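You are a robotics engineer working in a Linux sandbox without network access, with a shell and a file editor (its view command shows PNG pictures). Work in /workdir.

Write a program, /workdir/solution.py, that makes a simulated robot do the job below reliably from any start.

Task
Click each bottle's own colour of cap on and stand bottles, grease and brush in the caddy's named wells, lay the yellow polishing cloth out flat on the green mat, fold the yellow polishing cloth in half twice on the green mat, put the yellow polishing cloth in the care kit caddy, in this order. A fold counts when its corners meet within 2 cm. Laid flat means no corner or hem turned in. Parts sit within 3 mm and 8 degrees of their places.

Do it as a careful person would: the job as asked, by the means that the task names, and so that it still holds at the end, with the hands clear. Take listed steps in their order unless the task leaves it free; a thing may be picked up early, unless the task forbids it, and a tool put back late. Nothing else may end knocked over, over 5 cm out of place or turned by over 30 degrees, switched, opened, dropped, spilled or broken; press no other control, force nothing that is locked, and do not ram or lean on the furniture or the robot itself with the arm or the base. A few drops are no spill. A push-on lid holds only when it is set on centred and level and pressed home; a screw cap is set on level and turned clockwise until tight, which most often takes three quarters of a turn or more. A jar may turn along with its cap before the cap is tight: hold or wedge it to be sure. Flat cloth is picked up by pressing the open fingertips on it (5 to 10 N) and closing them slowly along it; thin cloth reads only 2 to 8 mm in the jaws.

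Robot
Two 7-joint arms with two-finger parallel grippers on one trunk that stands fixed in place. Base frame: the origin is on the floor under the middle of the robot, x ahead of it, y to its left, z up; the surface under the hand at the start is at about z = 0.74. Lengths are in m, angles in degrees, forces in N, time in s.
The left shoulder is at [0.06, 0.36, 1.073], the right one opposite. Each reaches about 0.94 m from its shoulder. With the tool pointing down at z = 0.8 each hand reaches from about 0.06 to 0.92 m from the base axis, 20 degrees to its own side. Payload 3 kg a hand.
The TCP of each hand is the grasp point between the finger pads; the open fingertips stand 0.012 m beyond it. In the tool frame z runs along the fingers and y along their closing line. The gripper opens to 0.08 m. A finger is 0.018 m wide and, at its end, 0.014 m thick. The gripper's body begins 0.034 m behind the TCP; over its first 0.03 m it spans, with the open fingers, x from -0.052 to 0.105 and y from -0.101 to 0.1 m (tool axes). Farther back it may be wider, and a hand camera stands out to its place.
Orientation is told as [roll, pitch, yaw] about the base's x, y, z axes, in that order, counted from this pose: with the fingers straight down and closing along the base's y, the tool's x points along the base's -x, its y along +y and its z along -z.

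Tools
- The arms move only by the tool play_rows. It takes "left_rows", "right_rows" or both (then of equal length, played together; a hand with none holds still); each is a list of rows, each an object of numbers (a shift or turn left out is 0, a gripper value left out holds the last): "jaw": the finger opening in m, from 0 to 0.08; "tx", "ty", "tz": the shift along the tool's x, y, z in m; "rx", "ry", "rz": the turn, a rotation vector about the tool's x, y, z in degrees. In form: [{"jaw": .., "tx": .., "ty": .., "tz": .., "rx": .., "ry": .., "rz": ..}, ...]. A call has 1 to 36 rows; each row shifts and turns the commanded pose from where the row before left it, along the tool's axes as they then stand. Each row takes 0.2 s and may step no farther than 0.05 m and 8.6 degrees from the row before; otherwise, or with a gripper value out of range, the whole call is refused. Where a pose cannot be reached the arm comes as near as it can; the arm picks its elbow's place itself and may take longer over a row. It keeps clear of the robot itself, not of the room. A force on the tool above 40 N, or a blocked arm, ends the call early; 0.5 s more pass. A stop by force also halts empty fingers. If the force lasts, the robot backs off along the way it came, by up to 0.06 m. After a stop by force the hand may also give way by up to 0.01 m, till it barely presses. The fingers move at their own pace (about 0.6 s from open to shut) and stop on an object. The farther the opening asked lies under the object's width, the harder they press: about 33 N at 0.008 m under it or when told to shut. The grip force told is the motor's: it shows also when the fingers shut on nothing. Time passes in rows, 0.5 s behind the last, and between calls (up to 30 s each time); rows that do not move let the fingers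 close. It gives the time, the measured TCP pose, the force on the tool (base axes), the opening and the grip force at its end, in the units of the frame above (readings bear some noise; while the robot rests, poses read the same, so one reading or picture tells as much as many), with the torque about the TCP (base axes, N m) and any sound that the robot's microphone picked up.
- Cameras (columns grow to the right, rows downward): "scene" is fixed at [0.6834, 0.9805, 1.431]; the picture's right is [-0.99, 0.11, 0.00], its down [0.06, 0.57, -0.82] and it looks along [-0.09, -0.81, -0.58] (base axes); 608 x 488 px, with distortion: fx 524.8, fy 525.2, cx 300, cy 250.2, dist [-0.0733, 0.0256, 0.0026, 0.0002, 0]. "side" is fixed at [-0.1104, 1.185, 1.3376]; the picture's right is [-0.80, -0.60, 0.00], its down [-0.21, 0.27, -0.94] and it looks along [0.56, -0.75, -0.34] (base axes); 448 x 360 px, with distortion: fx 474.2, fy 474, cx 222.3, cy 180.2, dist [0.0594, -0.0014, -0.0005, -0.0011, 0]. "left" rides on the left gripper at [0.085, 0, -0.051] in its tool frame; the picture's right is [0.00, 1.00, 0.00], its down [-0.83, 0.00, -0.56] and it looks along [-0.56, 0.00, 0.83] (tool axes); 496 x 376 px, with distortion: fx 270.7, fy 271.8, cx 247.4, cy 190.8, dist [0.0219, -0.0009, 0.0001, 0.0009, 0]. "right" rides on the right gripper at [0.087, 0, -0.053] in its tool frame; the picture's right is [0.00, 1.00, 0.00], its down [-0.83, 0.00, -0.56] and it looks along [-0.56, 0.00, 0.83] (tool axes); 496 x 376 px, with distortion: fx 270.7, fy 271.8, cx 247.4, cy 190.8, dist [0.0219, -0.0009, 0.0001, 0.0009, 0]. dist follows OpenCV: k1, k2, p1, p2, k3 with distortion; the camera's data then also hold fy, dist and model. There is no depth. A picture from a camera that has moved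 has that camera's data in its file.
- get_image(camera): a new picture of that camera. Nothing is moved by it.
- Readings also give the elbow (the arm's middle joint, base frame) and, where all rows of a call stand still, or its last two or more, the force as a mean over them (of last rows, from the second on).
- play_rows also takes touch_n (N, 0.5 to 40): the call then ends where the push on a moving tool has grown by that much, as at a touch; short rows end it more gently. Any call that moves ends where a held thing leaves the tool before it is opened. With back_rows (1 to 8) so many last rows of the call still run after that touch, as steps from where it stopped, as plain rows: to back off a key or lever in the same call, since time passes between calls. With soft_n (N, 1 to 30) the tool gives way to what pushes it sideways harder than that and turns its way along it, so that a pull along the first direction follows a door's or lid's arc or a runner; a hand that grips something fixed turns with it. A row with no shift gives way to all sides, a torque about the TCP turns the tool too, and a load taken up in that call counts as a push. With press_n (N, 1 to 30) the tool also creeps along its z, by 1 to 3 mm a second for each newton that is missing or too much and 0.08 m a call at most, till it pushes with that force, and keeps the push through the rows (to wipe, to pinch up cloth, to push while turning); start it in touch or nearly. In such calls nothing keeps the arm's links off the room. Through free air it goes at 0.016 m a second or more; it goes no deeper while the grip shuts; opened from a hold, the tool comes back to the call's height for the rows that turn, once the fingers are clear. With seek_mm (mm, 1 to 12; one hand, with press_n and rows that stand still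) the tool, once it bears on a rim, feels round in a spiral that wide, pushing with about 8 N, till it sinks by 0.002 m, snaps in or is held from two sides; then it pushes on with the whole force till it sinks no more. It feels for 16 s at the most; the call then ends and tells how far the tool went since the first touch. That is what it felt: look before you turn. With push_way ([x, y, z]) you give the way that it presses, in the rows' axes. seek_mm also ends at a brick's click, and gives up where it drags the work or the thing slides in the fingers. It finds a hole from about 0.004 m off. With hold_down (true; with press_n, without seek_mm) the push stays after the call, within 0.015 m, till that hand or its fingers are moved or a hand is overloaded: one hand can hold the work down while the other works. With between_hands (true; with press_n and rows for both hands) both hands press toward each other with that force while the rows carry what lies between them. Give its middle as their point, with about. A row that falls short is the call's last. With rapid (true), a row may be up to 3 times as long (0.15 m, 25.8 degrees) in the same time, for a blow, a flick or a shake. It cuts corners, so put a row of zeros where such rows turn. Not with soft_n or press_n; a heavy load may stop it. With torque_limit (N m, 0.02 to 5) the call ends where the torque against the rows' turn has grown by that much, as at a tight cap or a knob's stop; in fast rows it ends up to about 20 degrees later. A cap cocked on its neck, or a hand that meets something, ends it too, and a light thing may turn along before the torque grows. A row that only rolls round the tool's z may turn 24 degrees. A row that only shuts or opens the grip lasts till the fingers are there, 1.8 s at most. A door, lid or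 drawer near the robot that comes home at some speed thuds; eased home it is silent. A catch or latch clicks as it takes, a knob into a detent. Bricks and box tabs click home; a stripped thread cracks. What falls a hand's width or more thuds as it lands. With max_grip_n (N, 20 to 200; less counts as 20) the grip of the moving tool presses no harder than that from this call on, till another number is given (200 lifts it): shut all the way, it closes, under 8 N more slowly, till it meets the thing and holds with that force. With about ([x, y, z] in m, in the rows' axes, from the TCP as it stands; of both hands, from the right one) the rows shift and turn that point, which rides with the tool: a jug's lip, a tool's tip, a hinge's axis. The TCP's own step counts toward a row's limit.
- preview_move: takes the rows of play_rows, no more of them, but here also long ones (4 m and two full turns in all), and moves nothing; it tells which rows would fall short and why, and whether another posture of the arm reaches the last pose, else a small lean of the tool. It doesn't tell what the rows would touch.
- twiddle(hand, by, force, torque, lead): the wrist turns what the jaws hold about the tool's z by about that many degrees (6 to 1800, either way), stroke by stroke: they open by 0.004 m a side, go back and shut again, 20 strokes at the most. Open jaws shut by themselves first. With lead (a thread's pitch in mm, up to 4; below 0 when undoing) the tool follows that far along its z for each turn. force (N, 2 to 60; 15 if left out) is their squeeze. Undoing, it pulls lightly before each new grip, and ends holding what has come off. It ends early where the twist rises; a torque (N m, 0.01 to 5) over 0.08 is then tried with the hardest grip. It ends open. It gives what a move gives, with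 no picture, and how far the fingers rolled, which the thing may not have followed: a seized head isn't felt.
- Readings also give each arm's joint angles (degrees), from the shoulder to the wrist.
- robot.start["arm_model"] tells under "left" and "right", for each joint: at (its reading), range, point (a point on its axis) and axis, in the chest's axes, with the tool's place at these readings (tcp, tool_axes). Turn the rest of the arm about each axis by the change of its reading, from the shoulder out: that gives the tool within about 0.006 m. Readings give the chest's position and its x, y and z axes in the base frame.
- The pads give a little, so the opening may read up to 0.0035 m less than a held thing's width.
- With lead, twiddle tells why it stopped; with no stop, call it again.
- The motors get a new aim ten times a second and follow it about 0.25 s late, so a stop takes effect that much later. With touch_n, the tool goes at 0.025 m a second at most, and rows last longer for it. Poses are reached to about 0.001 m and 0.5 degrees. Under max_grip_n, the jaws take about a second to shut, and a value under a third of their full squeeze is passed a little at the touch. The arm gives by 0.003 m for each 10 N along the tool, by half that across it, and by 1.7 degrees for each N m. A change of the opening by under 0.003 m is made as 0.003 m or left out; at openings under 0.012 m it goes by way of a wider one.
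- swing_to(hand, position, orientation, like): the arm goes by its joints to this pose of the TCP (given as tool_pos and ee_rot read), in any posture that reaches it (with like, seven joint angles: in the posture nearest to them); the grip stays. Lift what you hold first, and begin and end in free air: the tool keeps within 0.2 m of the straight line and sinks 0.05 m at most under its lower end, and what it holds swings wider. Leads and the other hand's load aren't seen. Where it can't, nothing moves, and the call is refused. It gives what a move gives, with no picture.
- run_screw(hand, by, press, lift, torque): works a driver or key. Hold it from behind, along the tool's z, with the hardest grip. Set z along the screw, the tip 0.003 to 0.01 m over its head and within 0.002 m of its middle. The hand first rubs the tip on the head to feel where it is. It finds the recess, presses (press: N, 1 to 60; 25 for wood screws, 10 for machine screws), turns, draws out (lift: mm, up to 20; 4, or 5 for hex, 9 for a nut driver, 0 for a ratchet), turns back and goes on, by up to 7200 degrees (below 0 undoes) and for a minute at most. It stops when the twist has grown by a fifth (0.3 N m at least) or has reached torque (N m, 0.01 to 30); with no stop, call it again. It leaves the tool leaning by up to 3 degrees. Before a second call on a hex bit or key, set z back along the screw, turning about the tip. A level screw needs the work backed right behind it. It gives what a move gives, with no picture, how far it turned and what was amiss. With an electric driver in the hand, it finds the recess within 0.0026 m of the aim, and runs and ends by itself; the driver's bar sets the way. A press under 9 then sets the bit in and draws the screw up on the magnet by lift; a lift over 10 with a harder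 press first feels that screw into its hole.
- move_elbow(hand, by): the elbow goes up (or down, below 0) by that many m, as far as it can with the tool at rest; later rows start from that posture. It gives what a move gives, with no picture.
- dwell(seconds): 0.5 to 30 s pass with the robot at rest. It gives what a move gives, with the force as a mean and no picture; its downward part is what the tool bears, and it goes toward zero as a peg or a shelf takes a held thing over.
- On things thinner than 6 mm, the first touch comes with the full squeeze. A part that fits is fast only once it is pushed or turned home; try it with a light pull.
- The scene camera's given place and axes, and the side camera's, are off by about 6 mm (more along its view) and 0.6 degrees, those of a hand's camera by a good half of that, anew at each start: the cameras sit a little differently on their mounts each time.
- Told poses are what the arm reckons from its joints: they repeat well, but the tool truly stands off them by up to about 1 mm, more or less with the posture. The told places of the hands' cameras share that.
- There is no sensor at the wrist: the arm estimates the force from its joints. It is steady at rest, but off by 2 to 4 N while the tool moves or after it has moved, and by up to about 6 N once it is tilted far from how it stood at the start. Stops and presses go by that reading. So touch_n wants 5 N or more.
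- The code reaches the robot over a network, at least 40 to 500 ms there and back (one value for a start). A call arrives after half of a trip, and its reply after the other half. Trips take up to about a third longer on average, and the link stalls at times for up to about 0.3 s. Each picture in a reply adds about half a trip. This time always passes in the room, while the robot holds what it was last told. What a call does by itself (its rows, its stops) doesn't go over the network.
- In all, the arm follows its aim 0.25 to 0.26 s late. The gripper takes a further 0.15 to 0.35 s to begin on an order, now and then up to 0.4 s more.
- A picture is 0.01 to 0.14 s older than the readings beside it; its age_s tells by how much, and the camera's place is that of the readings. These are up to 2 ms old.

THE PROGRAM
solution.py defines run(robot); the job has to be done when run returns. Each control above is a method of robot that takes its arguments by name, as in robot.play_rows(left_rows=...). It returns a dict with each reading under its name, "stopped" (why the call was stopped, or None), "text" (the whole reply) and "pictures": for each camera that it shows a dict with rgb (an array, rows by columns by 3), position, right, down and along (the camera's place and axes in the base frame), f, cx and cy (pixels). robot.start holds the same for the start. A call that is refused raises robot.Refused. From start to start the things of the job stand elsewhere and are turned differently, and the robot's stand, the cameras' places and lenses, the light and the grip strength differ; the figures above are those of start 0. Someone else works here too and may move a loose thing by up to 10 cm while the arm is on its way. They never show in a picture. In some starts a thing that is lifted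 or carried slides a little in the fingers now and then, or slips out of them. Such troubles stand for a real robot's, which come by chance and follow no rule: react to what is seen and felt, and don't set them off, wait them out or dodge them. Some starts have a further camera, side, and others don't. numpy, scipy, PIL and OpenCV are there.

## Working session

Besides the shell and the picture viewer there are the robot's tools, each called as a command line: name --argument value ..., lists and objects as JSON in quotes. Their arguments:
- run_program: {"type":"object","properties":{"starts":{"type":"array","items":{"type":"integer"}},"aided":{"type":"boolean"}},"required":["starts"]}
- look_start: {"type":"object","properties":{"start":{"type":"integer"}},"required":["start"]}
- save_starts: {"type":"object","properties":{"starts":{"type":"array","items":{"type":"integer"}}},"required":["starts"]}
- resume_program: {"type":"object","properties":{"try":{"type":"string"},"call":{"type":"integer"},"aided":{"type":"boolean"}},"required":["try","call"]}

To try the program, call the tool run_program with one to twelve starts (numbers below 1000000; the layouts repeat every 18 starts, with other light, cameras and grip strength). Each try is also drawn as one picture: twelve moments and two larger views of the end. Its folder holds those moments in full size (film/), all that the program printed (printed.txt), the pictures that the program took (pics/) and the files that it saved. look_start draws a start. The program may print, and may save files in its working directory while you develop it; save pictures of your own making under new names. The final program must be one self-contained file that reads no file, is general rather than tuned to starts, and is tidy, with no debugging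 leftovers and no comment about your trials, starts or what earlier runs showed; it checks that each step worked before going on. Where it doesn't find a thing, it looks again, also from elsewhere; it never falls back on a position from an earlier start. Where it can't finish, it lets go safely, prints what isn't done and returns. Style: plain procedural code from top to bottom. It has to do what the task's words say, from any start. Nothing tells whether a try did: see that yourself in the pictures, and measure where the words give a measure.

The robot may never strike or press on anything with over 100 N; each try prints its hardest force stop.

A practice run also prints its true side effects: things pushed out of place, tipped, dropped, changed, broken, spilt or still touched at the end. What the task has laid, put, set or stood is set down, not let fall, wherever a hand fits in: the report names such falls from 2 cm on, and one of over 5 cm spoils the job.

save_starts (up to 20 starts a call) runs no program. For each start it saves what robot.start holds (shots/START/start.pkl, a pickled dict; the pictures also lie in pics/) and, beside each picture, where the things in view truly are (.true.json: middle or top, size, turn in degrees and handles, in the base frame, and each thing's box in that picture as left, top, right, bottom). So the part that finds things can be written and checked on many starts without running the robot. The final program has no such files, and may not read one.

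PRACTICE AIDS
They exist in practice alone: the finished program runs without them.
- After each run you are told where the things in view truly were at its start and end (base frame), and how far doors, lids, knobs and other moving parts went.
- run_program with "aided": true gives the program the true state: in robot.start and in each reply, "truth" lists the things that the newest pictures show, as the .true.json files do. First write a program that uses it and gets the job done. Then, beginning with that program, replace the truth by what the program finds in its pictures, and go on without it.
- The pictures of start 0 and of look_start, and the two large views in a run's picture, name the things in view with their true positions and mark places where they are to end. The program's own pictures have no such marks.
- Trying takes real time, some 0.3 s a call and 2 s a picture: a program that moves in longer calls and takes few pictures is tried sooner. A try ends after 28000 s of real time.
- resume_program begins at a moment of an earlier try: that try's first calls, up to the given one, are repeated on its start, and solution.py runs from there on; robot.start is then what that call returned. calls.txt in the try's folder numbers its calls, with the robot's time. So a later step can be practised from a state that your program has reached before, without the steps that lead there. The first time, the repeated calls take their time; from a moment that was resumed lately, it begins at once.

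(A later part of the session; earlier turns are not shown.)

```bash
cd /workdir; cat src/p4_cloth.py
```

```text
# ---------------------------------------------------------------- pinching the cloth

def weak_hand():
    """The hand that reaches less of the mat."""
    return max(HANDS, key=lambda hand: distance(world['mat'], shoulder(hand)))


def strong_hand():
    return OTHER[weak_hand()]


def holding_spot():
    """Where the weak hand can hold the cloth without barring the other arm's way to the mat."""
    side = np.sign(bench_coords(shoulder(weak_hand()))[1] - bench_coords(shoulder(strong_hand()))[1])
    return bench_point(-0.24, 0.115 * side)[:2]


def see_cloth(span=0.4):
    """Looks at the whole cloth with a free hand's camera, from farther and from elsewhere if need be."""
    hands = [hand for hand in HANDS if hand not in world['pinched']]
    for count, place in enumerate([None] * 3 + [place for lookout in CLOTH_LOOKOUTS for place in (lookout, None)]):
        try:
            view = look_at(bench_point(*place) if place else at_height(world['cloth'], TABLE), span + 0.04 * (count % 3), hands)
        except Trouble as trouble:
            print(f'Could not look for the cloth from one place: {trouble}.')
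            continue
        note_heaps(view)
        for hand in world['pinched']:
            view = hiding(view, box_corners(aims[hand], hand_boxes(0.0)))
        cloth = find_cloth(view)
        if cloth and cloth['area'] > 0.006:
            world['cloth'], world['eye'] = cloth['middle'], view['at']
            if cloth['whole'] or world['pinched']:
                return cloth
    raise Trouble('the cloth is not to be seen')


def brushing(places, height):
    """How deep the ends of a hand's body would dip into the T-shirt at some places, with the TCP at a height over the bench."""
    heights = cv2.dilate(world['heaps']['orange'], disc(2))
    cells = np.clip(np.round(grid_cells(world['heap_grid'], places)).astype(int), 0, np.array(heights.shape[::-1]) - 1)
    return np.maximum(heights[cells[..., 1], cells[..., 0]] - height - 0.03, 0)


def pinch_options(hand, corner, closing, slack, layers=1):
    """The costs and poses of a hand that pinches a corner, closing along a way or within some slack of it."""
    if distance(corner['at'], shoulder(hand)) > 0.9:
        return []
    points, inward, options = clutter('yellow', 'orange'), angle_of(corner['inward']), []
    for turn in range(-slack, slack + 1, 15):
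        askew = wrap(closing + turn - inward, 180)
        way = heading(inward + askew)
        point = corner['at'] + PINCHES[layers]['inset'] * heading(inward - 0.6 * np.clip(askew, -45, 45)) + PINCHES[layers]['depth'] * way
        cost = abs(turn) / 20 + max(abs(askew) - 50, 0) / 10 + 40 * brushing(point + np.outer([-0.1, 0.1], way), TIP).max()
        options += [(cost + more, pose) for more, pose in poses_at(
            hand, at_height(point, floor_at(point) + TIP), closing + turn + np.array([-90, 90]), PINCHES[layers]['jaw'], points, range(-30, 31, 6))]
    return options


def pair_options(left, right, slack, layers=1):
    """The costs and poses of both hands pinching a corner each, their pads along the hem between them."""
    closing = angle_of(right['at'] - left['at']) + 90
    options = [sorted(pinch_options(hand, corner, closing, slack, layers), key=lambda option: option[0])[:12]
               for hand, corner in zip(HANDS, (left, right))]
    pairs = [(a[0] + b[0] + crowding(poses), poses) for a, b in itertools.product(*options) for poses in [{'left': a[1], 'right': b[1]}]]
    return [pair for pair in pairs if np.isfinite(pair[0])]


def crowding(poses):
    gap = arms_gap(poses)
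    return 200 * max(0.033 - gap, 0) if gap > CROWD else np.inf


def closing_rows(pose, inward, jaw):
    """Rows that shut the fingers while the inner one stays put: it pins all layers, and the outer one sweeps their edges up."""
    side, openings = np.sign(tool_axes(pose)[:2, 1] @ inward), np.append(np.linspace(jaw, 0.013, 8), 0.0)
    return [{'jaw': float(after), 'ty': float(side * min(before - after, 0.008) / 2)} for before, after in zip(openings, openings[1:])] + [{}] * 4


def pinch(poses, corners, layers=1):
    """Brings one or both hands over their corners, looks again where those lie, presses on them and shuts the fingers."""
    starts = {}
    for hand in sorted(poses, key=lambda hand: hand != weak_hand()):
        pose, corner = poses[hand], corners[hand]
        above = shifted(pose, dz=0.1)
        aside = shifted(above, *0.07 * unit((pose - aims[OTHER[hand]])[:2]))
        travel(hand, aside if world['pinched'] and can_reach(hand, aside) else above, jaw=PINCHES[layers]['jaw'])
        world['pinched'].add(hand)
        move(hand, above)
        pose = shifted(pose, *(corner_again(look(hand), corner, world['eye']) - corner['at']))
        starts[hand] = shifted(pose, *-0.012 * tool_axes(pose)[:, 2])
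    move_hands({hand: [shifted(pose, dz=0.03), pose] for hand, pose in starts.items()}, step=0.015)
    rows = {hand + '_rows': [{}] * 7 + closing_rows(poses[hand], corners[hand]['inward'], PINCHES[layers]['jaw']) for hand in poses}
    stopped = call('play_rows', **rows, press_n=PINCHES[layers]['press'], max_grip_n=20)['stopped']
    aims.update({hand: measured_pose(hand) for hand in poses})
    if stopped:
        raise Trouble(stopped)
    check_pinches(poses)
    move_hands({hand: [shifted(aims[hand], dz=0.04)] for hand in poses}, step=0.02, rest=1)
    check_pinches(poses, layers)


def check_pinches(hands=HANDS, layers=1):
    if any(width(hand) < PINCHES[layers]['least'] for hand in hands):
        raise Trouble('the fingers do not hold the cloth')


def release(*hands, forward=(0.0, 0.0)):
    """Opens the fingers and draws the hands back. Going forward meanwhile keeps the rear finger from dragging the cloth."""
    opened = {hand: shifted(aims[hand], *0.008 * np.array(forward)) for hand in hands}
    move_hands({hand: [pose] for hand, pose in opened.items()}, jaw=0.018, rest=2)
    clear = {hand: shifted(pose, *-0.05 * tool_axes(pose)[:, 2]) for hand, pose in opened.items()}
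    move_hands({hand: [pose, lifted(hand, pose, TRAVEL_Z)] for hand, pose in clear.items()}, step=0.015)
    world['pinched'] -= set(hands)


def put_cloth_down():
    """After a mishap: lowers what still hangs from the hands on to the bench and lets go of it."""
    holders = [hand for hand in world['pinched'] if PINCHES[1]['least'] <= width(hand) < 0.02]
    if len(holders) == 1 and aims[holders[0]][2] > MAT_TOP + 0.1:
        for hand in world['pinched'] - set(holders):
            release(hand)
        lay_by_one(holders[0], heading(aims[holders[0]][3] + 90))
    if holders:
        move_hands({hand: [reaching(hand, at_height(aims[hand], min(aims[hand][2], floor_at(aims[hand][:2]) + 0.025)), aims[hand][3], aims[hand][4:])]
                    for hand in holders}, step=0.015)
    if world['pinched']:
        release(*world['pinched'])


# ---------------------------------------------------------------- laying the cloth

def lay_by_one(hand, inward):
    """Hangs the cloth from one hand and lays it out, trailing it toward the weak hand's holding spot."""
    end = holding_spot()
    spots = make_grid(bench_point(-0.02, 0.0), world['mat_yaw'], 0.2, 0.11, 0.01).reshape(-1, 2)
    start = max((spot for spot in spots if in_reach(hand, at_height(spot, MAT_TOP + HANG))),
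                key=lambda spot: min(distance(spot, end), 0.42) - 0.3 * abs(bench_coords(spot)[1]))
    run, way = distance(start, end), unit(end - start)
    wanted = aims[hand][3] + angle_of(-way) - angle_of(inward)
    yaw = min(yaw_choices(hand, end, wanted), key=lambda choice: abs(wrap(choice - wanted)) + 0.01 * abs(choice - aims[hand][3]))
    high = MAT_TOP + HANG + 0.05
    before = start - 0.04 * heading(bearing(hand, start))
    there = [reaching(hand, at_height(aims[hand], high), aims[hand][3]), reaching(hand, at_height(before, high), yaw)]
    down = [reaching(hand, at_height(start + along * way, MAT_TOP + up), yaw)
            for along, up in ((0.0, HANG), (0.06, HANG - 0.045), (run, max(HANG - 0.03 - run, TIP + 0.006)))]
    make_way(hand, there + down)
    move(hand, *there, step=0.025, rest=2)
    check_pinches([hand])
    move(hand, *down, step=0.02)
    world['cloth'] = end - 0.17 * way
    check_pinches([hand])


def station(sweep, along, up):
    """The poses of both hands at one place of a sweep.

    A sweep has a base point and a way to go, the line from the left hand to the right one and their span,
    and for each hand a grip: its yaw off that line, and how far its fingers lean toward the other hand.
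    """
    middle, line = sweep['base'] + along * heading(sweep['way']), heading(sweep['line'])
    return {hand: reaching(hand, at_height(middle + side * sweep['span'] / 2 * line, MAT_TOP + up),
                           sweep['line'] + sweep[hand][0], -side * sweep[hand][1] * line) for hand, side in zip(HANDS, (-1, 1))}


def sweep_of(poses):
    """The sweep on which two hands stand."""
    line = wrap(angle_of(poses['right'] - poses['left']) + 90) - 90
    return {'base': (poses['left'] + poses['right'])[:2] / 2, 'way': 0.0, 'line': line, 'span': distance(poses['left'], poses['right']),
            **{hand: np.array([poses[hand][3] - line, -side * poses[hand][4:] @ heading(line)]) for hand, side in zip(HANDS, (-1, 1))}}


def strain(hand, poses, points):
    """What it costs a hand to pass through some poses of a sweep."""
    free = all(can_reach(hand, pose) and room_gap(pose, 0.03, points) > 0.002 and wrist_clears(hand, pose, points) for pose in poses)
    return max(np.linalg.norm(pose[4:]) for pose in poses) / 20 if free else np.inf


def sweep_sketches(span, places, ground, sides, strictness, toward):
    """For each line and way, the cost and the sweep with the base that suits the arms and the mat best."""
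    bases = make_grid(bench_point(-0.08, 0.0), world['mat_yaw'], 0.15, 0.15, 0.006).reshape(-1, 2)
    natural = angle_of(sum(heading(bearing(hand, bench_point(-0.1, 0.0))) for hand in HANDS)) - 90
    for line, side in itertools.product(natural + wrap(world['mat_yaw'] + np.arange(0, 360, 10) - natural), sides):
        way, across = heading(line + side), heading(line)
        patch = bases[:, None] + [along * way + aside * (span / 2 + 0.01) * across for along in ground for aside in (-1, 1)]
        costs = strictness * np.maximum(np.abs(bench_coords(patch)) + 0.006 - MAT_SIZE / 2, 0).max(axis=(1, 2))
        for hand, aside in zip(HANDS, (-1, 1)):
            spots = bases[:, None] + np.outer(places[:, 0], way) + aside * span / 2 * across
            far = np.linalg.norm(spots - shoulder(hand)[:2], axis=2).max(axis=1)
            costs += far + 25 * np.maximum(far - 0.79, 0) + 1000 * np.maximum(far - 0.885, 0)
            costs += 40 * np.maximum(*(brushing(spots + end * way, places[:, 1]).max(axis=1) for end in (-0.1, 0.1)))
            if toward is not None and hand == weak_hand():
                costs += 15 * np.linalg.norm(spots[:, -1] - toward, axis=1)
        if abs(line - natural) < 80:
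            yield costs.min(), {'base': bases[costs.argmin()], 'way': line + side, 'line': line, 'span': span}


def plan_sweep(span, places, ground, sides=(90, -90), strictness=300, toward=None):
    """The sweep on which the arms best pass some places (along, up), with a stretch of its way lying on the mat."""
    points, now, plans = clutter('yellow', 'orange'), sweep_of(aims) if world['pinched'] else None, []
    for cost, sketch in sorted(sweep_sketches(span, places, ground, sides, strictness, toward), key=lambda sketch: sketch[0])[:14]:
        grips = []
        for hand in HANDS:
            options = []
            for grip in itertools.product(range(-360, 541, 180), (0, 6, 12, 18, 24)):
                poses = [station({**sketch, 'left': grip, 'right': grip}, *place)[hand] for place in places] \
                    if -230 < (sketch['line'] + grip[0] - bearing(hand, sketch['base'])) * (1 if hand == 'left' else -1) < 135 else []
                if poses and np.isfinite(strain(hand, poses, points)):
                    change = np.abs(grip - now[hand]) @ [1 / 50, 1 / 8] if now else grip[1] / 20
                    options.append((change + strain(hand, poses, points), np.array(grip, float), poses))
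            grips.append(options)
        for left, right in itertools.product(*grips):
            crowded = max(crowding({'left': a, 'right': b}) for a, b in zip(left[2], right[2]))
            turn = abs(sketch['line'] - now['line']) / 60 if now else 0
            plans.append((cost + left[0] + right[0] + crowded + turn, {**sketch, 'left': left[1], 'right': right[1]}))
    if not cheapest(plans):
        raise Trouble('the arms have no way to lay the cloth')
    return cheapest(plans)[1]


def follow(stations, **options):
    move_hands({hand: [poses[hand] for poses in stations] for hand in HANDS}, **options)
    check_pinches()


def hang_taut(sweep, place):
    """Hangs the cloth from both hands at a place of a sweep and draws it taut. Gives the sweep with the span that this allows."""
    now, strong = sweep_of(aims), strong_hand()
    outward = heading(sweep['line']) * (1 if strong == 'right' else -1)

    def widened(span):
        return {**sweep, 'span': span, 'base': sweep['base'] + (span - sweep['span']) / 2 * outward}

    start = widened(min(now['span'], sweep['span']) - 0.003)
    goal = {**start, 'base': start['base'] + place[0] * heading(sweep['way']), 'way': 0.0}
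    stations = [station({key: now[key] + share * (goal[key] - now[key]) for key in now}, 0.0, up * place[1])
                for share, up in ((0.1, 0.4), (0.25, 0.7), (0.45, 0.95), (0.6, 1.0), (0.8, 1.0), (1.0, 1.0))]
    follow(stations, step=0.025, rest=4)
    move(strong, station(widened(sweep['span'] + 0.035), *place)[strong], step=0.003, touch_n=5)
    check_pinches()
    return widened(sweep_of(aims)['span'] - 0.01)


def cloth_side(cloth, poses):
    """On which side of the line from the left hand to the right one the cloth lies: 90 or -90."""
    return 90 * np.sign((cloth['middle'] - poses['left'][:2]) @ heading(sweep_of(poses)['line'] + 90))


def lay_by_two(cloth, adjacent):
    """Hangs the cloth from both hands and lays it out. Tells whether they seem to hold the two ends of a hem."""
    path = LAY_PATH if adjacent else LAY_PATH * [0.8, 0.9]
    if adjacent:
        sweep = plan_sweep(SIDE - 0.015, path[[0, -1]], (-SIDE / 2, SIDE / 2), [-cloth_side(cloth, aims)])
    else:
        sweep = plan_sweep(SIDE + 0.04, path[[0, -1]], (-0.11, 0.11), strictness=30, toward=holding_spot())
    sweep = hang_taut(sweep, path[0])
    follow([station(sweep, *place) for place in path], step=0.015)
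    world['cloth'] = sweep['base']
    world['leading'] = [aims[hand][:2] for hand in HANDS]
    return SIDE - 0.05 < sweep['span'] < SIDE


# ---------------------------------------------------------------- spreading the cloth

def lies_flat(cloth):
    """Whether the cloth is a full square with four sharp corners, all of it on the mat."""
    tips = [tip['at'] for tip in box_tips(cloth)]
    sharp = all(any(corner['quality'] > 0.4 and distance(corner['at'], tip) < 0.008 for corner in cloth['corners']) for tip in tips)
    full = all(abs(distance(a, b) - SIDE) < 0.012 for a, b in zip(tips, tips[1:] + tips[:1])) and cloth['area'] > 0.95 * SIDE ** 2
    return sharp and full and (np.abs(bench_coords(cloth['outline'])) < MAT_SIZE / 2 + 0.005).all()


def take_both_corners(cloth):
    """Lays the cloth out by two corners that look as if they share a hem. Tells whether there were any."""
    options = []
    for left, right in itertools.permutations([corner for corner in cloth['corners'] if corner['quality'] > 0.35], 2):
        span = distance(left['at'], right['at'])
        option = 0.2 < span < SIDE + 0.012 and cheapest(pair_options(left, right, 45))
        if option:
            used = sum(distance(corner['at'], place) < 0.05 for corner in (left, right) for place in world['leading'])
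            options.append((option[0] / 4 + 2 * used - 3 * (left['quality'] + right['quality']), option[1], {'left': left, 'right': right}))
    if options:
        pinch(*cheapest(options)[1:])
        lay_by_two(cloth, True)
        release(*HANDS)
    return bool(options)


def take_one_corner(cloth):
    """Takes the likeliest corner, with the weak hand if it can, and lays the cloth out by it."""
    hands = [hand for hand in HANDS if distance(cloth['middle'], shoulder(OTHER[hand])) > 0.45]
    best = cheapest((cost / 8 - 3 * corner['quality'] + (hand != weak_hand()), hand, pose, corner)
                    for corner in cloth['corners'] for hand in hands or HANDS
                    for cost, pose in pinch_options(hand, corner, angle_of(corner['inward']), 75, 1 + (corner['quality'] < 0.3)))
    if best is None:
        raise Trouble('no hand can get at the cloth')
    _, hand, pose, corner = best
    pinch({hand: pose}, {hand: corner})
    lay_by_one(hand, corner['inward'])
    world['leading'] = []
    if hand != weak_hand() or corner['quality'] < 0.3:
        release(hand)


def take_second_corner(cloth):
    """While the weak hand holds a corner, takes the next corner, or else the hem near the far one, and lays the cloth out by both."""
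    hand, held, outline = strong_hand(), aims[weak_hand()], cloth['outline']
    options = []
    for corner in cloth['corners']:
        span = np.linalg.norm(at_height(corner['at'], MAT_TOP) - held[:3])
        if corner['quality'] > 0.3 and 0.19 < span < SIDE + 0.005:
            options += [(cost / 8 - 2 - 3 * corner['quality'] + 10 * abs(span - SIDE), pose, corner, True)
                        for cost, pose in pinch_options(hand, corner, angle_of(corner['at'] - held[:2]) + 90, 90)]
    tip = int(np.linalg.norm(outline - held[:2], axis=1).argmax())
    for steps in (-40, 40, -28, 28):
        behind, at, ahead = outline[(tip + steps + np.array([-5, 0, 5])) % len(outline)]
        hem = {'at': at, 'inward': heading(angle_of(ahead - behind) + 90)}
        off_diagonal = abs((at - held[:2]) @ heading(angle_of(outline[tip] - held[:2]) + 90))
        options += [(cost / 8 - 20 * off_diagonal, pose, hem, False) for cost, pose in pinch_options(hand, hem, angle_of(hem['inward']), 45)]
    if not options:
        raise Trouble('the other hand cannot get at the cloth')
    _, pose, corner, adjacent = cheapest(options)
    pinch({hand: pose}, {hand: corner})
    release(*(HANDS if lay_by_two(cloth, adjacent) and adjacent else [hand]))


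def spread_cloth():
    for _ in range(SPREAD_TRIES):
        cloth = see_cloth()
        if world['pinched']:
            take_second_corner(cloth)
        elif lies_flat(cloth):
            return
        elif not take_both_corners(cloth):
            take_one_corner(cloth)
    raise Trouble('the cloth does not lie flat')


# ---------------------------------------------------------------- folding and stowing the cloth

def folding_sweep(cloth, poses):
    """The sweep on which two hands fold the cloth, once they have pinched it."""
    sweep = sweep_of(poses)
    line = sweep['line'] + wrap(rectangle(cloth['outline'])[1] - sweep['line'], 90)
    way = line - cloth_side(cloth, poses)
    return {**sweep, 'line': line, 'way': way, 'base': sweep['base'] - FOLD_PATH[0, 0] * heading(way)}


def folding_cost(cloth, poses, points):
    stations = [station(folding_sweep(cloth, poses), *place) for place in FOLD_PATH[[1, -1]]]
    return sum(strain(hand, [poses[hand] for poses in stations], points) for hand in HANDS) + max(map(crowding, stations))


def lower_corner(hand, near, outward, way):
    """Where the corner of the cloth's lower half lies that a hand is heading for."""
    cloth = find_cloth(look(hand), MAT_TOP + 0.004)
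    lying = cloth['outline'][(cloth['outline'] - aims[hand][:2]) @ way < -0.01] if cloth else np.zeros((0, 2))
    tip = tip_of(lying, near, outward - way, 0.08)
    if tip is None:
        raise Trouble("the cloth's lower half is not where it was left")
    return tip


def on_lower_corners(sweep, layers):
    """The sweep, moved so that it ends on the corners of the lower half. The hand that holds a fold follows the other one."""
    way, line, overhang = heading(sweep['way']), heading(sweep['line']), PINCHES[layers]['inset'] - 0.004
    ends, shifts = {hand: sweep['base'] + side * sweep['span'] / 2 * line for hand, side in zip(HANDS, (-1, 1))}, {}
    for hand, outward in zip(HANDS, (-line, line)):
        if layers == 1 or outward @ heading(world['spine']) < 0:
            shifts[hand] = lower_corner(hand, ends[hand], outward, way) - overhang * outward - ends[hand]
    left, right = (ends[hand] + shifts.get(hand, shifts.get(OTHER[hand])) for hand in HANDS)
    turn = wrap(angle_of(right - left) - sweep['line'])
    return {**sweep, 'base': (left + right) / 2, 'way': sweep['way'] + turn, 'line': sweep['line'] + turn,
            'span': min(distance(left, right), SIDE / layers - 2 * overhang)}


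def fold(layers):
    """Takes a side by its corners, lifts it, and lays it over on to the opposite side."""
    cloth, points = see_cloth(), clutter('yellow', 'orange')
    tips = box_tips(cloth)
    sides = [(tips[k], tips[(k + 1) % 4]) for k in range(0, 4, layers)]
    best = cheapest((cost + folding_cost(cloth, poses, points), poses, {'left': left, 'right': right})
                    for side in sides for left, right in (side, side[::-1]) for cost, poses in pair_options(left, right, 0, layers))
    if best is None:
        raise Trouble('the hands cannot get at a side of the cloth')
    pinch(*best[1:], layers)
    lay_over(folding_sweep(cloth, aims), layers)


def lay_over(sweep, layers):
    follow([station(sweep, *place) for place in FOLD_PATH[:-4]], step=0.012)
    for place in FOLD_PATH[-4:-1]:
        follow([station(sweep, *place)], step=0.012)
        sweep = on_lower_corners(sweep, layers)
    along, up = LANDING[layers]
    follow([station(sweep, along + 0.012, up + 0.012), station(sweep, along, up)], step=0.008)
    release(*HANDS, forward=-heading(sweep['way']))
    world['cloth'], world['spine'] = sweep['base'] + SIDE / 4 * heading(sweep['way']), sweep['way']


def turn_strip():
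    """Presses the open fingers on the once folded cloth and slides it to where both hands can fold it again."""
    hand, cloth, run = strong_hand(), see_cloth(), FOLD_PATH[0, 0]
    sweep = plan_sweep(SIDE / 2 - 0.03, np.array([(run, TIP), *FOLD_PATH[[1, -1]]]), (run + 0.02 - SIDE, run + 0.02))
    here, along, _, _ = rectangle(cloth['outline'])
    there, points = sweep['base'] + (run + 0.02 - SIDE / 2) * heading(sweep['way']), clutter('yellow', 'orange')
    starts, ends = (poses_at(hand, at_height(place, MAT_TOP + TIP), [yaw - 90, yaw + 90], 0.08, points)
                    for place, yaw in ((here, along), (there, sweep['way'])))
    best = cheapest((a[0] + b[0] + abs(a[1][3] - b[1][3]) / 20, a[1], b[1]) for a, b in itertools.product(starts, ends))
    if best is None:
        raise Trouble('no hand can turn the cloth')
    _, start, end = best
    make_way(hand, [start, end])
    travel(hand, shifted(start, dz=0.05), jaw=0.08)
    move(hand, shifted(start, dz=0.01), step=0.015)
    call('play_rows', **{hand + '_rows': [{}] * 7}, press_n=7)
    aims[hand] = measured_pose(hand)
    move(hand, make_pose(at_height(end, aims[hand][2]), end[3]), step=0.006, turn=4, press_n=7)
    move(hand, shifted(end, dz=0.06), step=0.02)
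    world['cloth'], world['spine'] = there, world['spine'] + end[3] - start[3]


def stow_cloth():
    """Takes the folded cloth by its last fold and lays it in the caddy's tray."""
    hand = strong_hand()
    search('caddy')
    cloth = see_cloth(0.3)
    middle, yaw, _, _ = rectangle(cloth['outline'])
    outward = heading(world['spine'] + wrap(yaw - world['spine'], 90))
    offsets = cloth['outline'] - middle
    edge = (offsets[np.abs(offsets @ [-outward[1], outward[0]]) < 0.015] @ outward).max()
    spine = {'at': middle + edge * outward, 'inward': -outward}
    best = cheapest(pinch_options(hand, spine, angle_of(outward), 0, 4))
    if best is None:
        raise Trouble('the hand cannot get at the folded cloth')
    pinch({hand: best[1]}, {hand: spine}, 4)
    tray, points, lays = caddy_points(world['caddy'], TRAY), clutter('yellow'), []
    for way in world['caddy'][2] + np.arange(0, 360, 90):
        for yaw in yaw_choices(hand, tray, aims[hand][3] + way - angle_of(outward), 360):
            path = [reaching(hand, at_height(tray + along * heading(way), CADDY_FLOOR + up), yaw) for along, up in STOW_PATH]
            gap = min(room_gap(pose, 0.03, points[points[:, 2] > CADDY_TOP]) for pose in path)
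            lays.append((abs(yaw - aims[hand][3]) / 100 + 200 * max(0.03 - gap, 0) if gap > 0.003 else np.inf, path))
    if not cheapest(lays):
        raise Trouble('the hand has no way into the tray')
    path = cheapest(lays)[1]
    make_way(hand, path)
    move(hand, lifted(hand, aims[hand], path[0][2]), path[0], step=0.015, turn=5, rest=3)
    check_pinches([hand], 4)
    move(hand, *path[1:], step=0.012)
    release(hand)
    world['cloth'] = tray


def find_mat_closely():
    """Corrects the mat's place from a hand camera's view of all of it."""
    mat = find_mat([look_at(bench_point(-0.03, 0.0), 0.42)])
    if mat and distance(mat[0], world['mat']) < 0.04:
        world['mat'], world['mat_yaw'] = mat
```

```bash
cd /workdir; cat src/p1_motion.py; cat src/p5_run.py
```

```text
# ---------------------------------------------------------------- geometry

def heading(angle):
    return np.array([np.cos(np.radians(angle)), np.sin(np.radians(angle))])


def angle_of(vector):
    return np.degrees(np.arctan2(vector[1], vector[0]))


def wrap(angle, period=360.0):
    return (angle + period / 2) % period - period / 2


def unit(vector):
    return vector / max(np.linalg.norm(vector), 1e-9)


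def distance(a, b):
    """Level distance between two points."""
    return float(np.hypot(a[0] - b[0], a[1] - b[1]))


def at_height(point, z):
    return np.array([point[0], point[1], z])


def make_pose(point, yaw, lean=(0.0, 0.0)):
    return np.array([*point, yaw, *lean], float)


def tilted(point, yaw, tilt):
    """A pose that leans about the fingers' closing line; a tilt above 0 points them away from the camera."""
    return make_pose(point, yaw, tilt * heading(yaw))


def shifted(pose, dx=0.0, dy=0.0, dz=0.0):
    return pose + [dx, dy, dz, 0, 0, 0]


def tool_axes(pose):
    lean, turn = (cv2.Rodrigues(np.radians(vector))[0] for vector in ([pose[5], -pose[4], 0.0], [0.0, 0.0, pose[3]]))
    return lean @ turn @ FINGERS_DOWN


def measured(hand):
    """The TCP and the tool's axes as they read."""
    turn = Rotation.from_euler('xyz', readings[hand + '_ee_rot'], degrees=True).as_matrix()
    return np.array(readings[hand + '_tool_pos']), turn @ FINGERS_DOWN


def measured_pose(hand):
    """The pose as it reads, with the yaw unwrapped the way the wrist is wound."""
    point, axes = measured(hand)
    lean = unit(axes[:2, 2]) * np.degrees(np.arccos(np.clip(-axes[2, 2], -1, 1)))
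    yaw = angle_of(-(tool_axes(make_pose(point, 0, lean)) @ FINGERS_DOWN).T @ axes[:, 0])
    joints = readings[hand + '_joint angles']
    wound = (joints[6] - joints[0] - joints[2]) * (1 if hand == 'left' else -1)
    return make_pose(point, wound + wrap(yaw - wound), lean)


def bench_point(u, v, z=TABLE):
    """Bench axes start at the mat's middle: u runs away from the caddy, v away from the wall."""
    return at_height(world['mat'] + u * heading(world['mat_yaw']) + v * heading(world['mat_yaw'] + 90), z)


def bench_coords(points):
    axes = np.array([heading(world['mat_yaw']), heading(world['mat_yaw'] + 90)])
    return (np.asarray(points)[..., :2] - world['mat']) @ axes.T


# ---------------------------------------------------------------- what an arm can do

def shoulder(hand):
    return np.array(readings['chest position']) + world['shoulders'][hand]


def bearing(hand, point):
    return angle_of(point[:2] - shoulder(hand)[:2])


def wrist_of(hand, point, axes):
    flange = point - HAND_LENGTH * axes[:, 2]
    arm = unit(flange - shoulder(hand))
    return flange - WRIST_OFFSET * unit(arm - (arm @ axes[:, 2]) * axes[:, 2])


def stretch(hand, pose):
    return np.linalg.norm(wrist_of(hand, pose[:3], tool_axes(pose)) - shoulder(hand))


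def can_reach(hand, pose):
    twist = (pose[3] - bearing(hand, pose)) * (1 if hand == 'left' else -1)
    return 0.22 < stretch(hand, pose) <= REACH + 1e-3 and -200 <= twist <= 105


def reaching(hand, point, yaw, lean=(0.0, 0.0)):
    """A pose at a point that leans farther outward, if the reach demands it."""
    for extra in range(47):
        pose = make_pose(point, yaw, lean + extra * heading(bearing(hand, point)))
        if stretch(hand, pose) <= REACH:
            break
    return pose


def in_reach(hand, point):
    return stretch(hand, make_pose(point, 0, 45 * heading(bearing(hand, point)))) <= REACH


def yaw_choices(hand, point, yaw, period=180):
    """The yaws, a period apart, that the wrist can take at a point."""
    side = 1 if hand == 'left' else -1
    first = bearing(hand, point) + wrap(yaw - bearing(hand, point))
    return [y for y in first + np.arange(-360, 361, period) if -200 <= (y - bearing(hand, point)) * side <= 105]


def hand_boxes(jaw):
    finger = [[[-0.009, 0.009], [jaw / 2, jaw / 2 + 0.014], [-0.01, TIP]],
              [[-0.011, 0.011], [jaw / 2, jaw / 2 + 0.027], [-0.034, -0.01]]]
    twin = [[x, [-y[1], -y[0]], z] for x, y, z in finger]
    return np.concatenate([HAND_BOXES, finger, twin])


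def box_corners(pose, boxes):
    corners = np.array([corner for box in boxes for corner in itertools.product(*box)])
    return pose[:3] + corners @ tool_axes(pose).T


def gap_to_points(pose, boxes, points):
    if not len(points):
        return 1.0
    local = ((points - pose[:3]) @ tool_axes(pose))[:, None, :]
    outside = np.maximum(np.maximum(boxes[:, :, 0] - local, local - boxes[:, :, 1]), 0)
    return float(np.linalg.norm(outside, axis=2).min())


def room_gap(pose, jaw=0.08, points=()):
    """The hand's least distance from the wall, the bench top (its fingers aside) and the points."""
    body = box_corners(pose, HAND_BOXES)
    return min(body[:, 2].min() - MAT_TOP, bench_coords(body)[:, 1].min() - world['wall'] - 0.01,
               gap_to_points(pose, hand_boxes(jaw), points))


def wrist_clears(hand, pose, points):
    """Whether the wrist, which sinks as the hand leans, stays above the points."""
    offsets = points - wrist_of(hand, pose[:3], tool_axes(pose))
    return not ((np.hypot(offsets[:, 0], offsets[:, 1]) < 0.15) & (offsets[:, 2] > -0.076)).any()


def poses_at(hand, point, yaws, jaw, points, tilts=(0,), under=()):
    """The ways to have the TCP at a point, come from above, each as its cost and its pose."""
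    tall, points = points[points[:, 2] > TABLE + 0.07], points[np.linalg.norm(points[:, :2] - point[:2], axis=1) < 0.17]
    options = []
    for tilt, wanted in itertools.product(tilts, yaws):
        for yaw in yaw_choices(hand, point, wanted, 360):
            pose = tilted(point + [0, 0, 1e-4 * abs(tilt)], yaw, tilt)
            if can_reach(hand, pose) and can_reach(hand, shifted(pose, dz=0.12)) and gap_to_points(pose, HAND_BOXES, under) > 0.002:
                gap = room_gap(pose, jaw, points)
                if gap > 0.003 and wrist_clears(hand, pose, tall) and unhindered(hand, pose) and unhindered(hand, shifted(pose, dz=0.12)):
                    cost = (abs(yaw - bearing(hand, point)) + 0.3 * abs(yaw - aims[hand][3])) / 120 + abs(tilt) / 10
                    options.append((cost + 150 * max(0.02 - gap, 0), pose))
    return options


def cheapest(options):
    """Of some tuples that begin with a cost, the one that costs least; None if there is none."""
    return min((option for option in options if option and np.isfinite(option[0])), key=lambda option: option[0], default=None)


def arm_spheres(hand, pose):
    """The arm, elbow up, with the room that the robot keeps round it, as spheres: rows of x, y, z and radius."""
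    axes, start = tool_axes(pose), shoulder(hand)
    wrist = wrist_of(hand, pose[:3], axes)
    span = min(np.linalg.norm(wrist - start), UPPER_ARM + FOREARM - 1e-3)
    along = unit(wrist - start)
    ahead = (span ** 2 + UPPER_ARM ** 2 - FOREARM ** 2) / (2 * span)
    elbow = start + along * ahead + unit([0, 0, 1] - along * along[2]) * np.sqrt(max(UPPER_ARM ** 2 - ahead ** 2, 0))
    spheres = [[*p, 0.085] for p in np.linspace(start, elbow, 4)] + [[*p, 0.085] for p in np.linspace(elbow, wrist, 7)]
    for x, y, z, radius in ((0, 0, -0.26, 0.075), (0, 0, -0.2, 0.075), (0, 0, -0.135, 0.06), (0, -0.07, -0.07, 0.042),
                            (0, 0, -0.07, 0.052), (0, 0.07, -0.07, 0.042), (0.088, 0, -0.06, 0.028), (0, 0, -0.01, 0.03)):
        spheres.append([*(pose[:3] + axes @ [x, y, z]), radius])
    return np.array(spheres)


def arms_gap(poses):
    a, b = (arm_spheres(hand, poses[hand]) for hand in HANDS)
    return float((np.linalg.norm(a[:, None, :3] - b[:, :3], axis=2) - a[:, 3:] - b[:, 3]).min())


# ---------------------------------------------------------------- moving

def call(control, **arguments):
    try:
        reply = getattr(robot, control)(**arguments)
    except robot.Refused as refusal:
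        raise Trouble(f'{control} was refused: {refusal}')
    readings.update({name: value for name, value in reply.items() if name != 'pictures'})
    return reply


def rows_through(hand, poses):
    point, axes = measured(hand)
    rows = []
    for pose in poses:
        next_axes = tool_axes(pose)
        step = [*(axes.T @ (pose[:3] - point)), *Rotation.from_matrix(axes.T @ next_axes).as_rotvec(degrees=True)]
        rows.append(dict(zip(('tx', 'ty', 'tz', 'rx', 'ry', 'rz'), map(float, step))))
        point, axes = pose[:3], next_axes
    return rows


def miss(hand, pose):
    """How far the hand stands from a pose, a degree counting as 2 mm."""
    point, axes = measured(hand)
    turn = Rotation.from_matrix(axes.T @ tool_axes(pose)).magnitude()
    return np.linalg.norm(point - pose[:3]) + 0.002 * np.degrees(turn)


def move_hands(paths, step=0.04, turn=7.0, jaw=None, rest=0, **options):
    """Moves one or both hands through their waypoints. Tells whether a touch that was asked for ended it."""
    now = {hand: aims[hand] if miss(hand, aims[hand]) < 0.003 else measured_pose(hand) for hand in paths}
    poses = {hand: [] for hand in paths}
    for waypoints in zip(*paths.values()):
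        legs = [goal - now[hand] for hand, goal in zip(paths, waypoints)]
        count = max(max(np.linalg.norm(leg[:3]) / step, (abs(leg[3]) + np.linalg.norm(leg[4:])) / turn) for leg in legs)
        count = max(1, int(np.ceil(count - 1e-6)))
        for hand, goal in zip(paths, waypoints):
            poses[hand] += list(np.linspace(now[hand], goal, count + 1)[1:])
            now[hand] = goal
    for hand in paths:
        poses[hand] += [now[hand]] * rest
    while any(poses.values()):
        rows = {hand + '_rows': rows_through(hand, poses[hand][:36]) for hand in paths}
        for hand in paths:
            if jaw is not None:
                rows[hand + '_rows'][0]['jaw'] = float(jaw)
            aims[hand], poses[hand] = poses[hand][:36][-1], poses[hand][36:]
        stopped = call('play_rows', **rows, **options)['stopped']
        if stopped or any(miss(hand, aims[hand]) > 0.012 for hand in paths):
            aims.update({hand: measured_pose(hand) for hand in paths})
            if stopped and 'as much as was asked' in stopped:
                return True
            raise Trouble(stopped or 'an arm fell short')
    return False


def move(hand, *waypoints, **options):
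    return move_hands({hand: waypoints}, **options)


def set_jaws(hands, jaw, **options):
    """Opens or shuts the fingers where the hands stand."""
    stopped = call('play_rows', **{hand + '_rows': [{'jaw': float(jaw)}, {}] for hand in hands}, **options)['stopped']
    if stopped and jaw == 0:
        aims.update({hand: measured_pose(hand) for hand in hands})
        raise Trouble(stopped)


def width(hand):
    return readings[hand + '_width']


def lifted(hand, pose, z):
    """The same pose, no lower than z, leaning more if the reach demands it."""
    return reaching(hand, at_height(pose, max(pose[2], z)), pose[3], pose[4:])


def path_gap(hand, waypoints):
    """How near a hand's arm comes to the other one on its way through some poses."""
    path = np.concatenate([np.linspace(a, b, 6)[1:] for a, b in zip([aims[hand]] + waypoints, waypoints)])
    return min(arms_gap({hand: pose, OTHER[hand]: aims[OTHER[hand]]}) for pose in path)


def unhindered(hand, pose):
    """Whether a pose is clear of the other arm, if that one holds the cloth and so can't make way."""
    return OTHER[hand] not in world['pinched'] or arms_gap({hand: pose, OTHER[hand]: aims[OTHER[hand]]}) > 0.012


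def make_way(hand, waypoints):
    if OTHER[hand] not in world['pinched'] and path_gap(hand, waypoints) < 0.05:
        park(OTHER[hand], [aims[hand]] + waypoints)


def travel(hand, goal, z=TRAVEL_Z, **options):
    """Up, across above everything on the bench and round the other arm, and down to the goal."""
    raise_elbow(hand)
    legs = [lifted(hand, aims[hand], z), lifted(hand, goal, z), goal]
    if distance(aims[hand], goal) < 0.02 and abs(aims[hand][3] - goal[3]) < 10:
        legs = [goal]
    make_way(hand, legs)
    if len(legs) > 1 and path_gap(hand, legs) < 0.02:
        middle = (legs[0] + legs[1]) / 2
        bends = [shifted(middle, *(aside * unit((middle - aims[OTHER[hand]])[:2]))) for aside in (0.0, 0.06, 0.12, 0.2, 0.3)]
        routes = [[legs[0], lifted(hand, bend, z), *legs[1:]] for bend in bends if in_reach(hand, bend[:3])]
        legs = max(routes or [legs], key=lambda route: min(path_gap(hand, route), 0.03))
    starts = [aims[hand]] + legs
    move(hand, *([leg for leg, start in zip(legs, starts) if np.abs(leg - start).max() > 1e-4] or [goal]), **options)


def park(hand, others):
    """Takes a hand back near its shoulder, clear of the wall and of the poses that the other hand is to take."""
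    options = []
    for angle, span in itertools.product(range(-75, 76, 15), (0.3, 0.38)):
        pose = make_pose(at_height(shoulder(hand)[:2] + span * heading(angle), TABLE + 0.36), angle)
        gap = min(arms_gap({hand: pose, OTHER[hand]: other}) for other in others)
        options.append((min(gap, 0.16) - 5 * max(0.07 - room_gap(pose), 0) - 0.03 * distance(pose, aims[hand]) - 2e-4 * abs(angle), pose))
    goal = max(options, key=lambda option: option[0])[1]
    if miss(hand, goal) > 0.02:
        move(hand, lifted(hand, aims[hand], TRAVEL_Z + 0.05), goal)
        raise_elbow(hand)


def raise_elbow(hand):
    """Undoes the sideways drift of the elbow that turns of the wrist bring about."""
    if abs(readings[hand + '_joint angles'][2]) > 45 and aims[hand][2] > TRAVEL_Z - 0.05:
        call('move_elbow', hand=hand, by=0.3)


# ---------------------------------------------------------------- the job

def find_bench():
    views = [prepared(picture, camera) for camera, picture in robot.start['pictures'].items()]
    for hand in (None, *HANDS):
        if hand:
            inward = 0.12 * heading(bearing(hand, aims[hand]))
            move(hand, shifted(aims[hand], *-inward, 0.05))
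            views = [look(camera) for camera in robot.start['pictures']]
        mat = find_mat(views)
        if mat:
            world['mat'], world['mat_yaw'] = mat
            world['wall'] = find_wall(views)
            if world['wall']:
                world['heap_grid'] = make_grid(bench_point(-0.1, -0.15), world['mat_yaw'], 0.5, 0.36, 0.01)
                world['heaps'] = {colour: np.zeros(world['heap_grid'].shape[:2]) for colour in ('orange', 'yellow')}
                return
    raise Trouble('the mat and the bench are not to be seen')


def loose_parts():
    return [name for name in PARTS if name not in world['stowed'] and not (name.endswith(' cap') and world['capped'].get(name[:-4]))]


def persist(step, *arguments):
    """Does a step; after a mishap it makes things safe, looks again and tries anew."""
    for attempt in range(TRIES):
        try:
            if attempt:
                recover()
                if loose_parts():
                    search('caddy', *loose_parts())
            return step(*arguments)
        except Trouble as trouble:
            print(f'Trying again: {trouble}.')
    raise Trouble('it failed five times')


def run(the_robot):
    global robot
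    robot = the_robot
    readings.update(robot.start)
    aims.update({hand: measured_pose(hand) for hand in HANDS})
    mounts.clear()
    world.update(shoulders={hand: np.array(robot.start['arm_model'][hand]['point'][0]) for hand in HANDS},
                 parts={}, held={}, pinched=set(), leading=[], capped={}, stowed=set())
    find_bench()
    persist(search, 'caddy', *PARTS)
    for hand in HANDS:
        persist(calibrate, hand)
    for bottle in BOTTLES:
        persist(click_cap, bottle)
    for name in WELLS:
        persist(stand_in_well, name)
    pack_cloth()


def pack_cloth():
    find_mat_closely()
    world['cloth'] = bench_point(*CLOTH_LOOKOUTS[0])[:2]
    persist(spread_cloth)
    persist(fold, 1)
    persist(turn_strip)
    persist(fold, 2)
    persist(stow_cloth)
    see_cloth(0.3)
```

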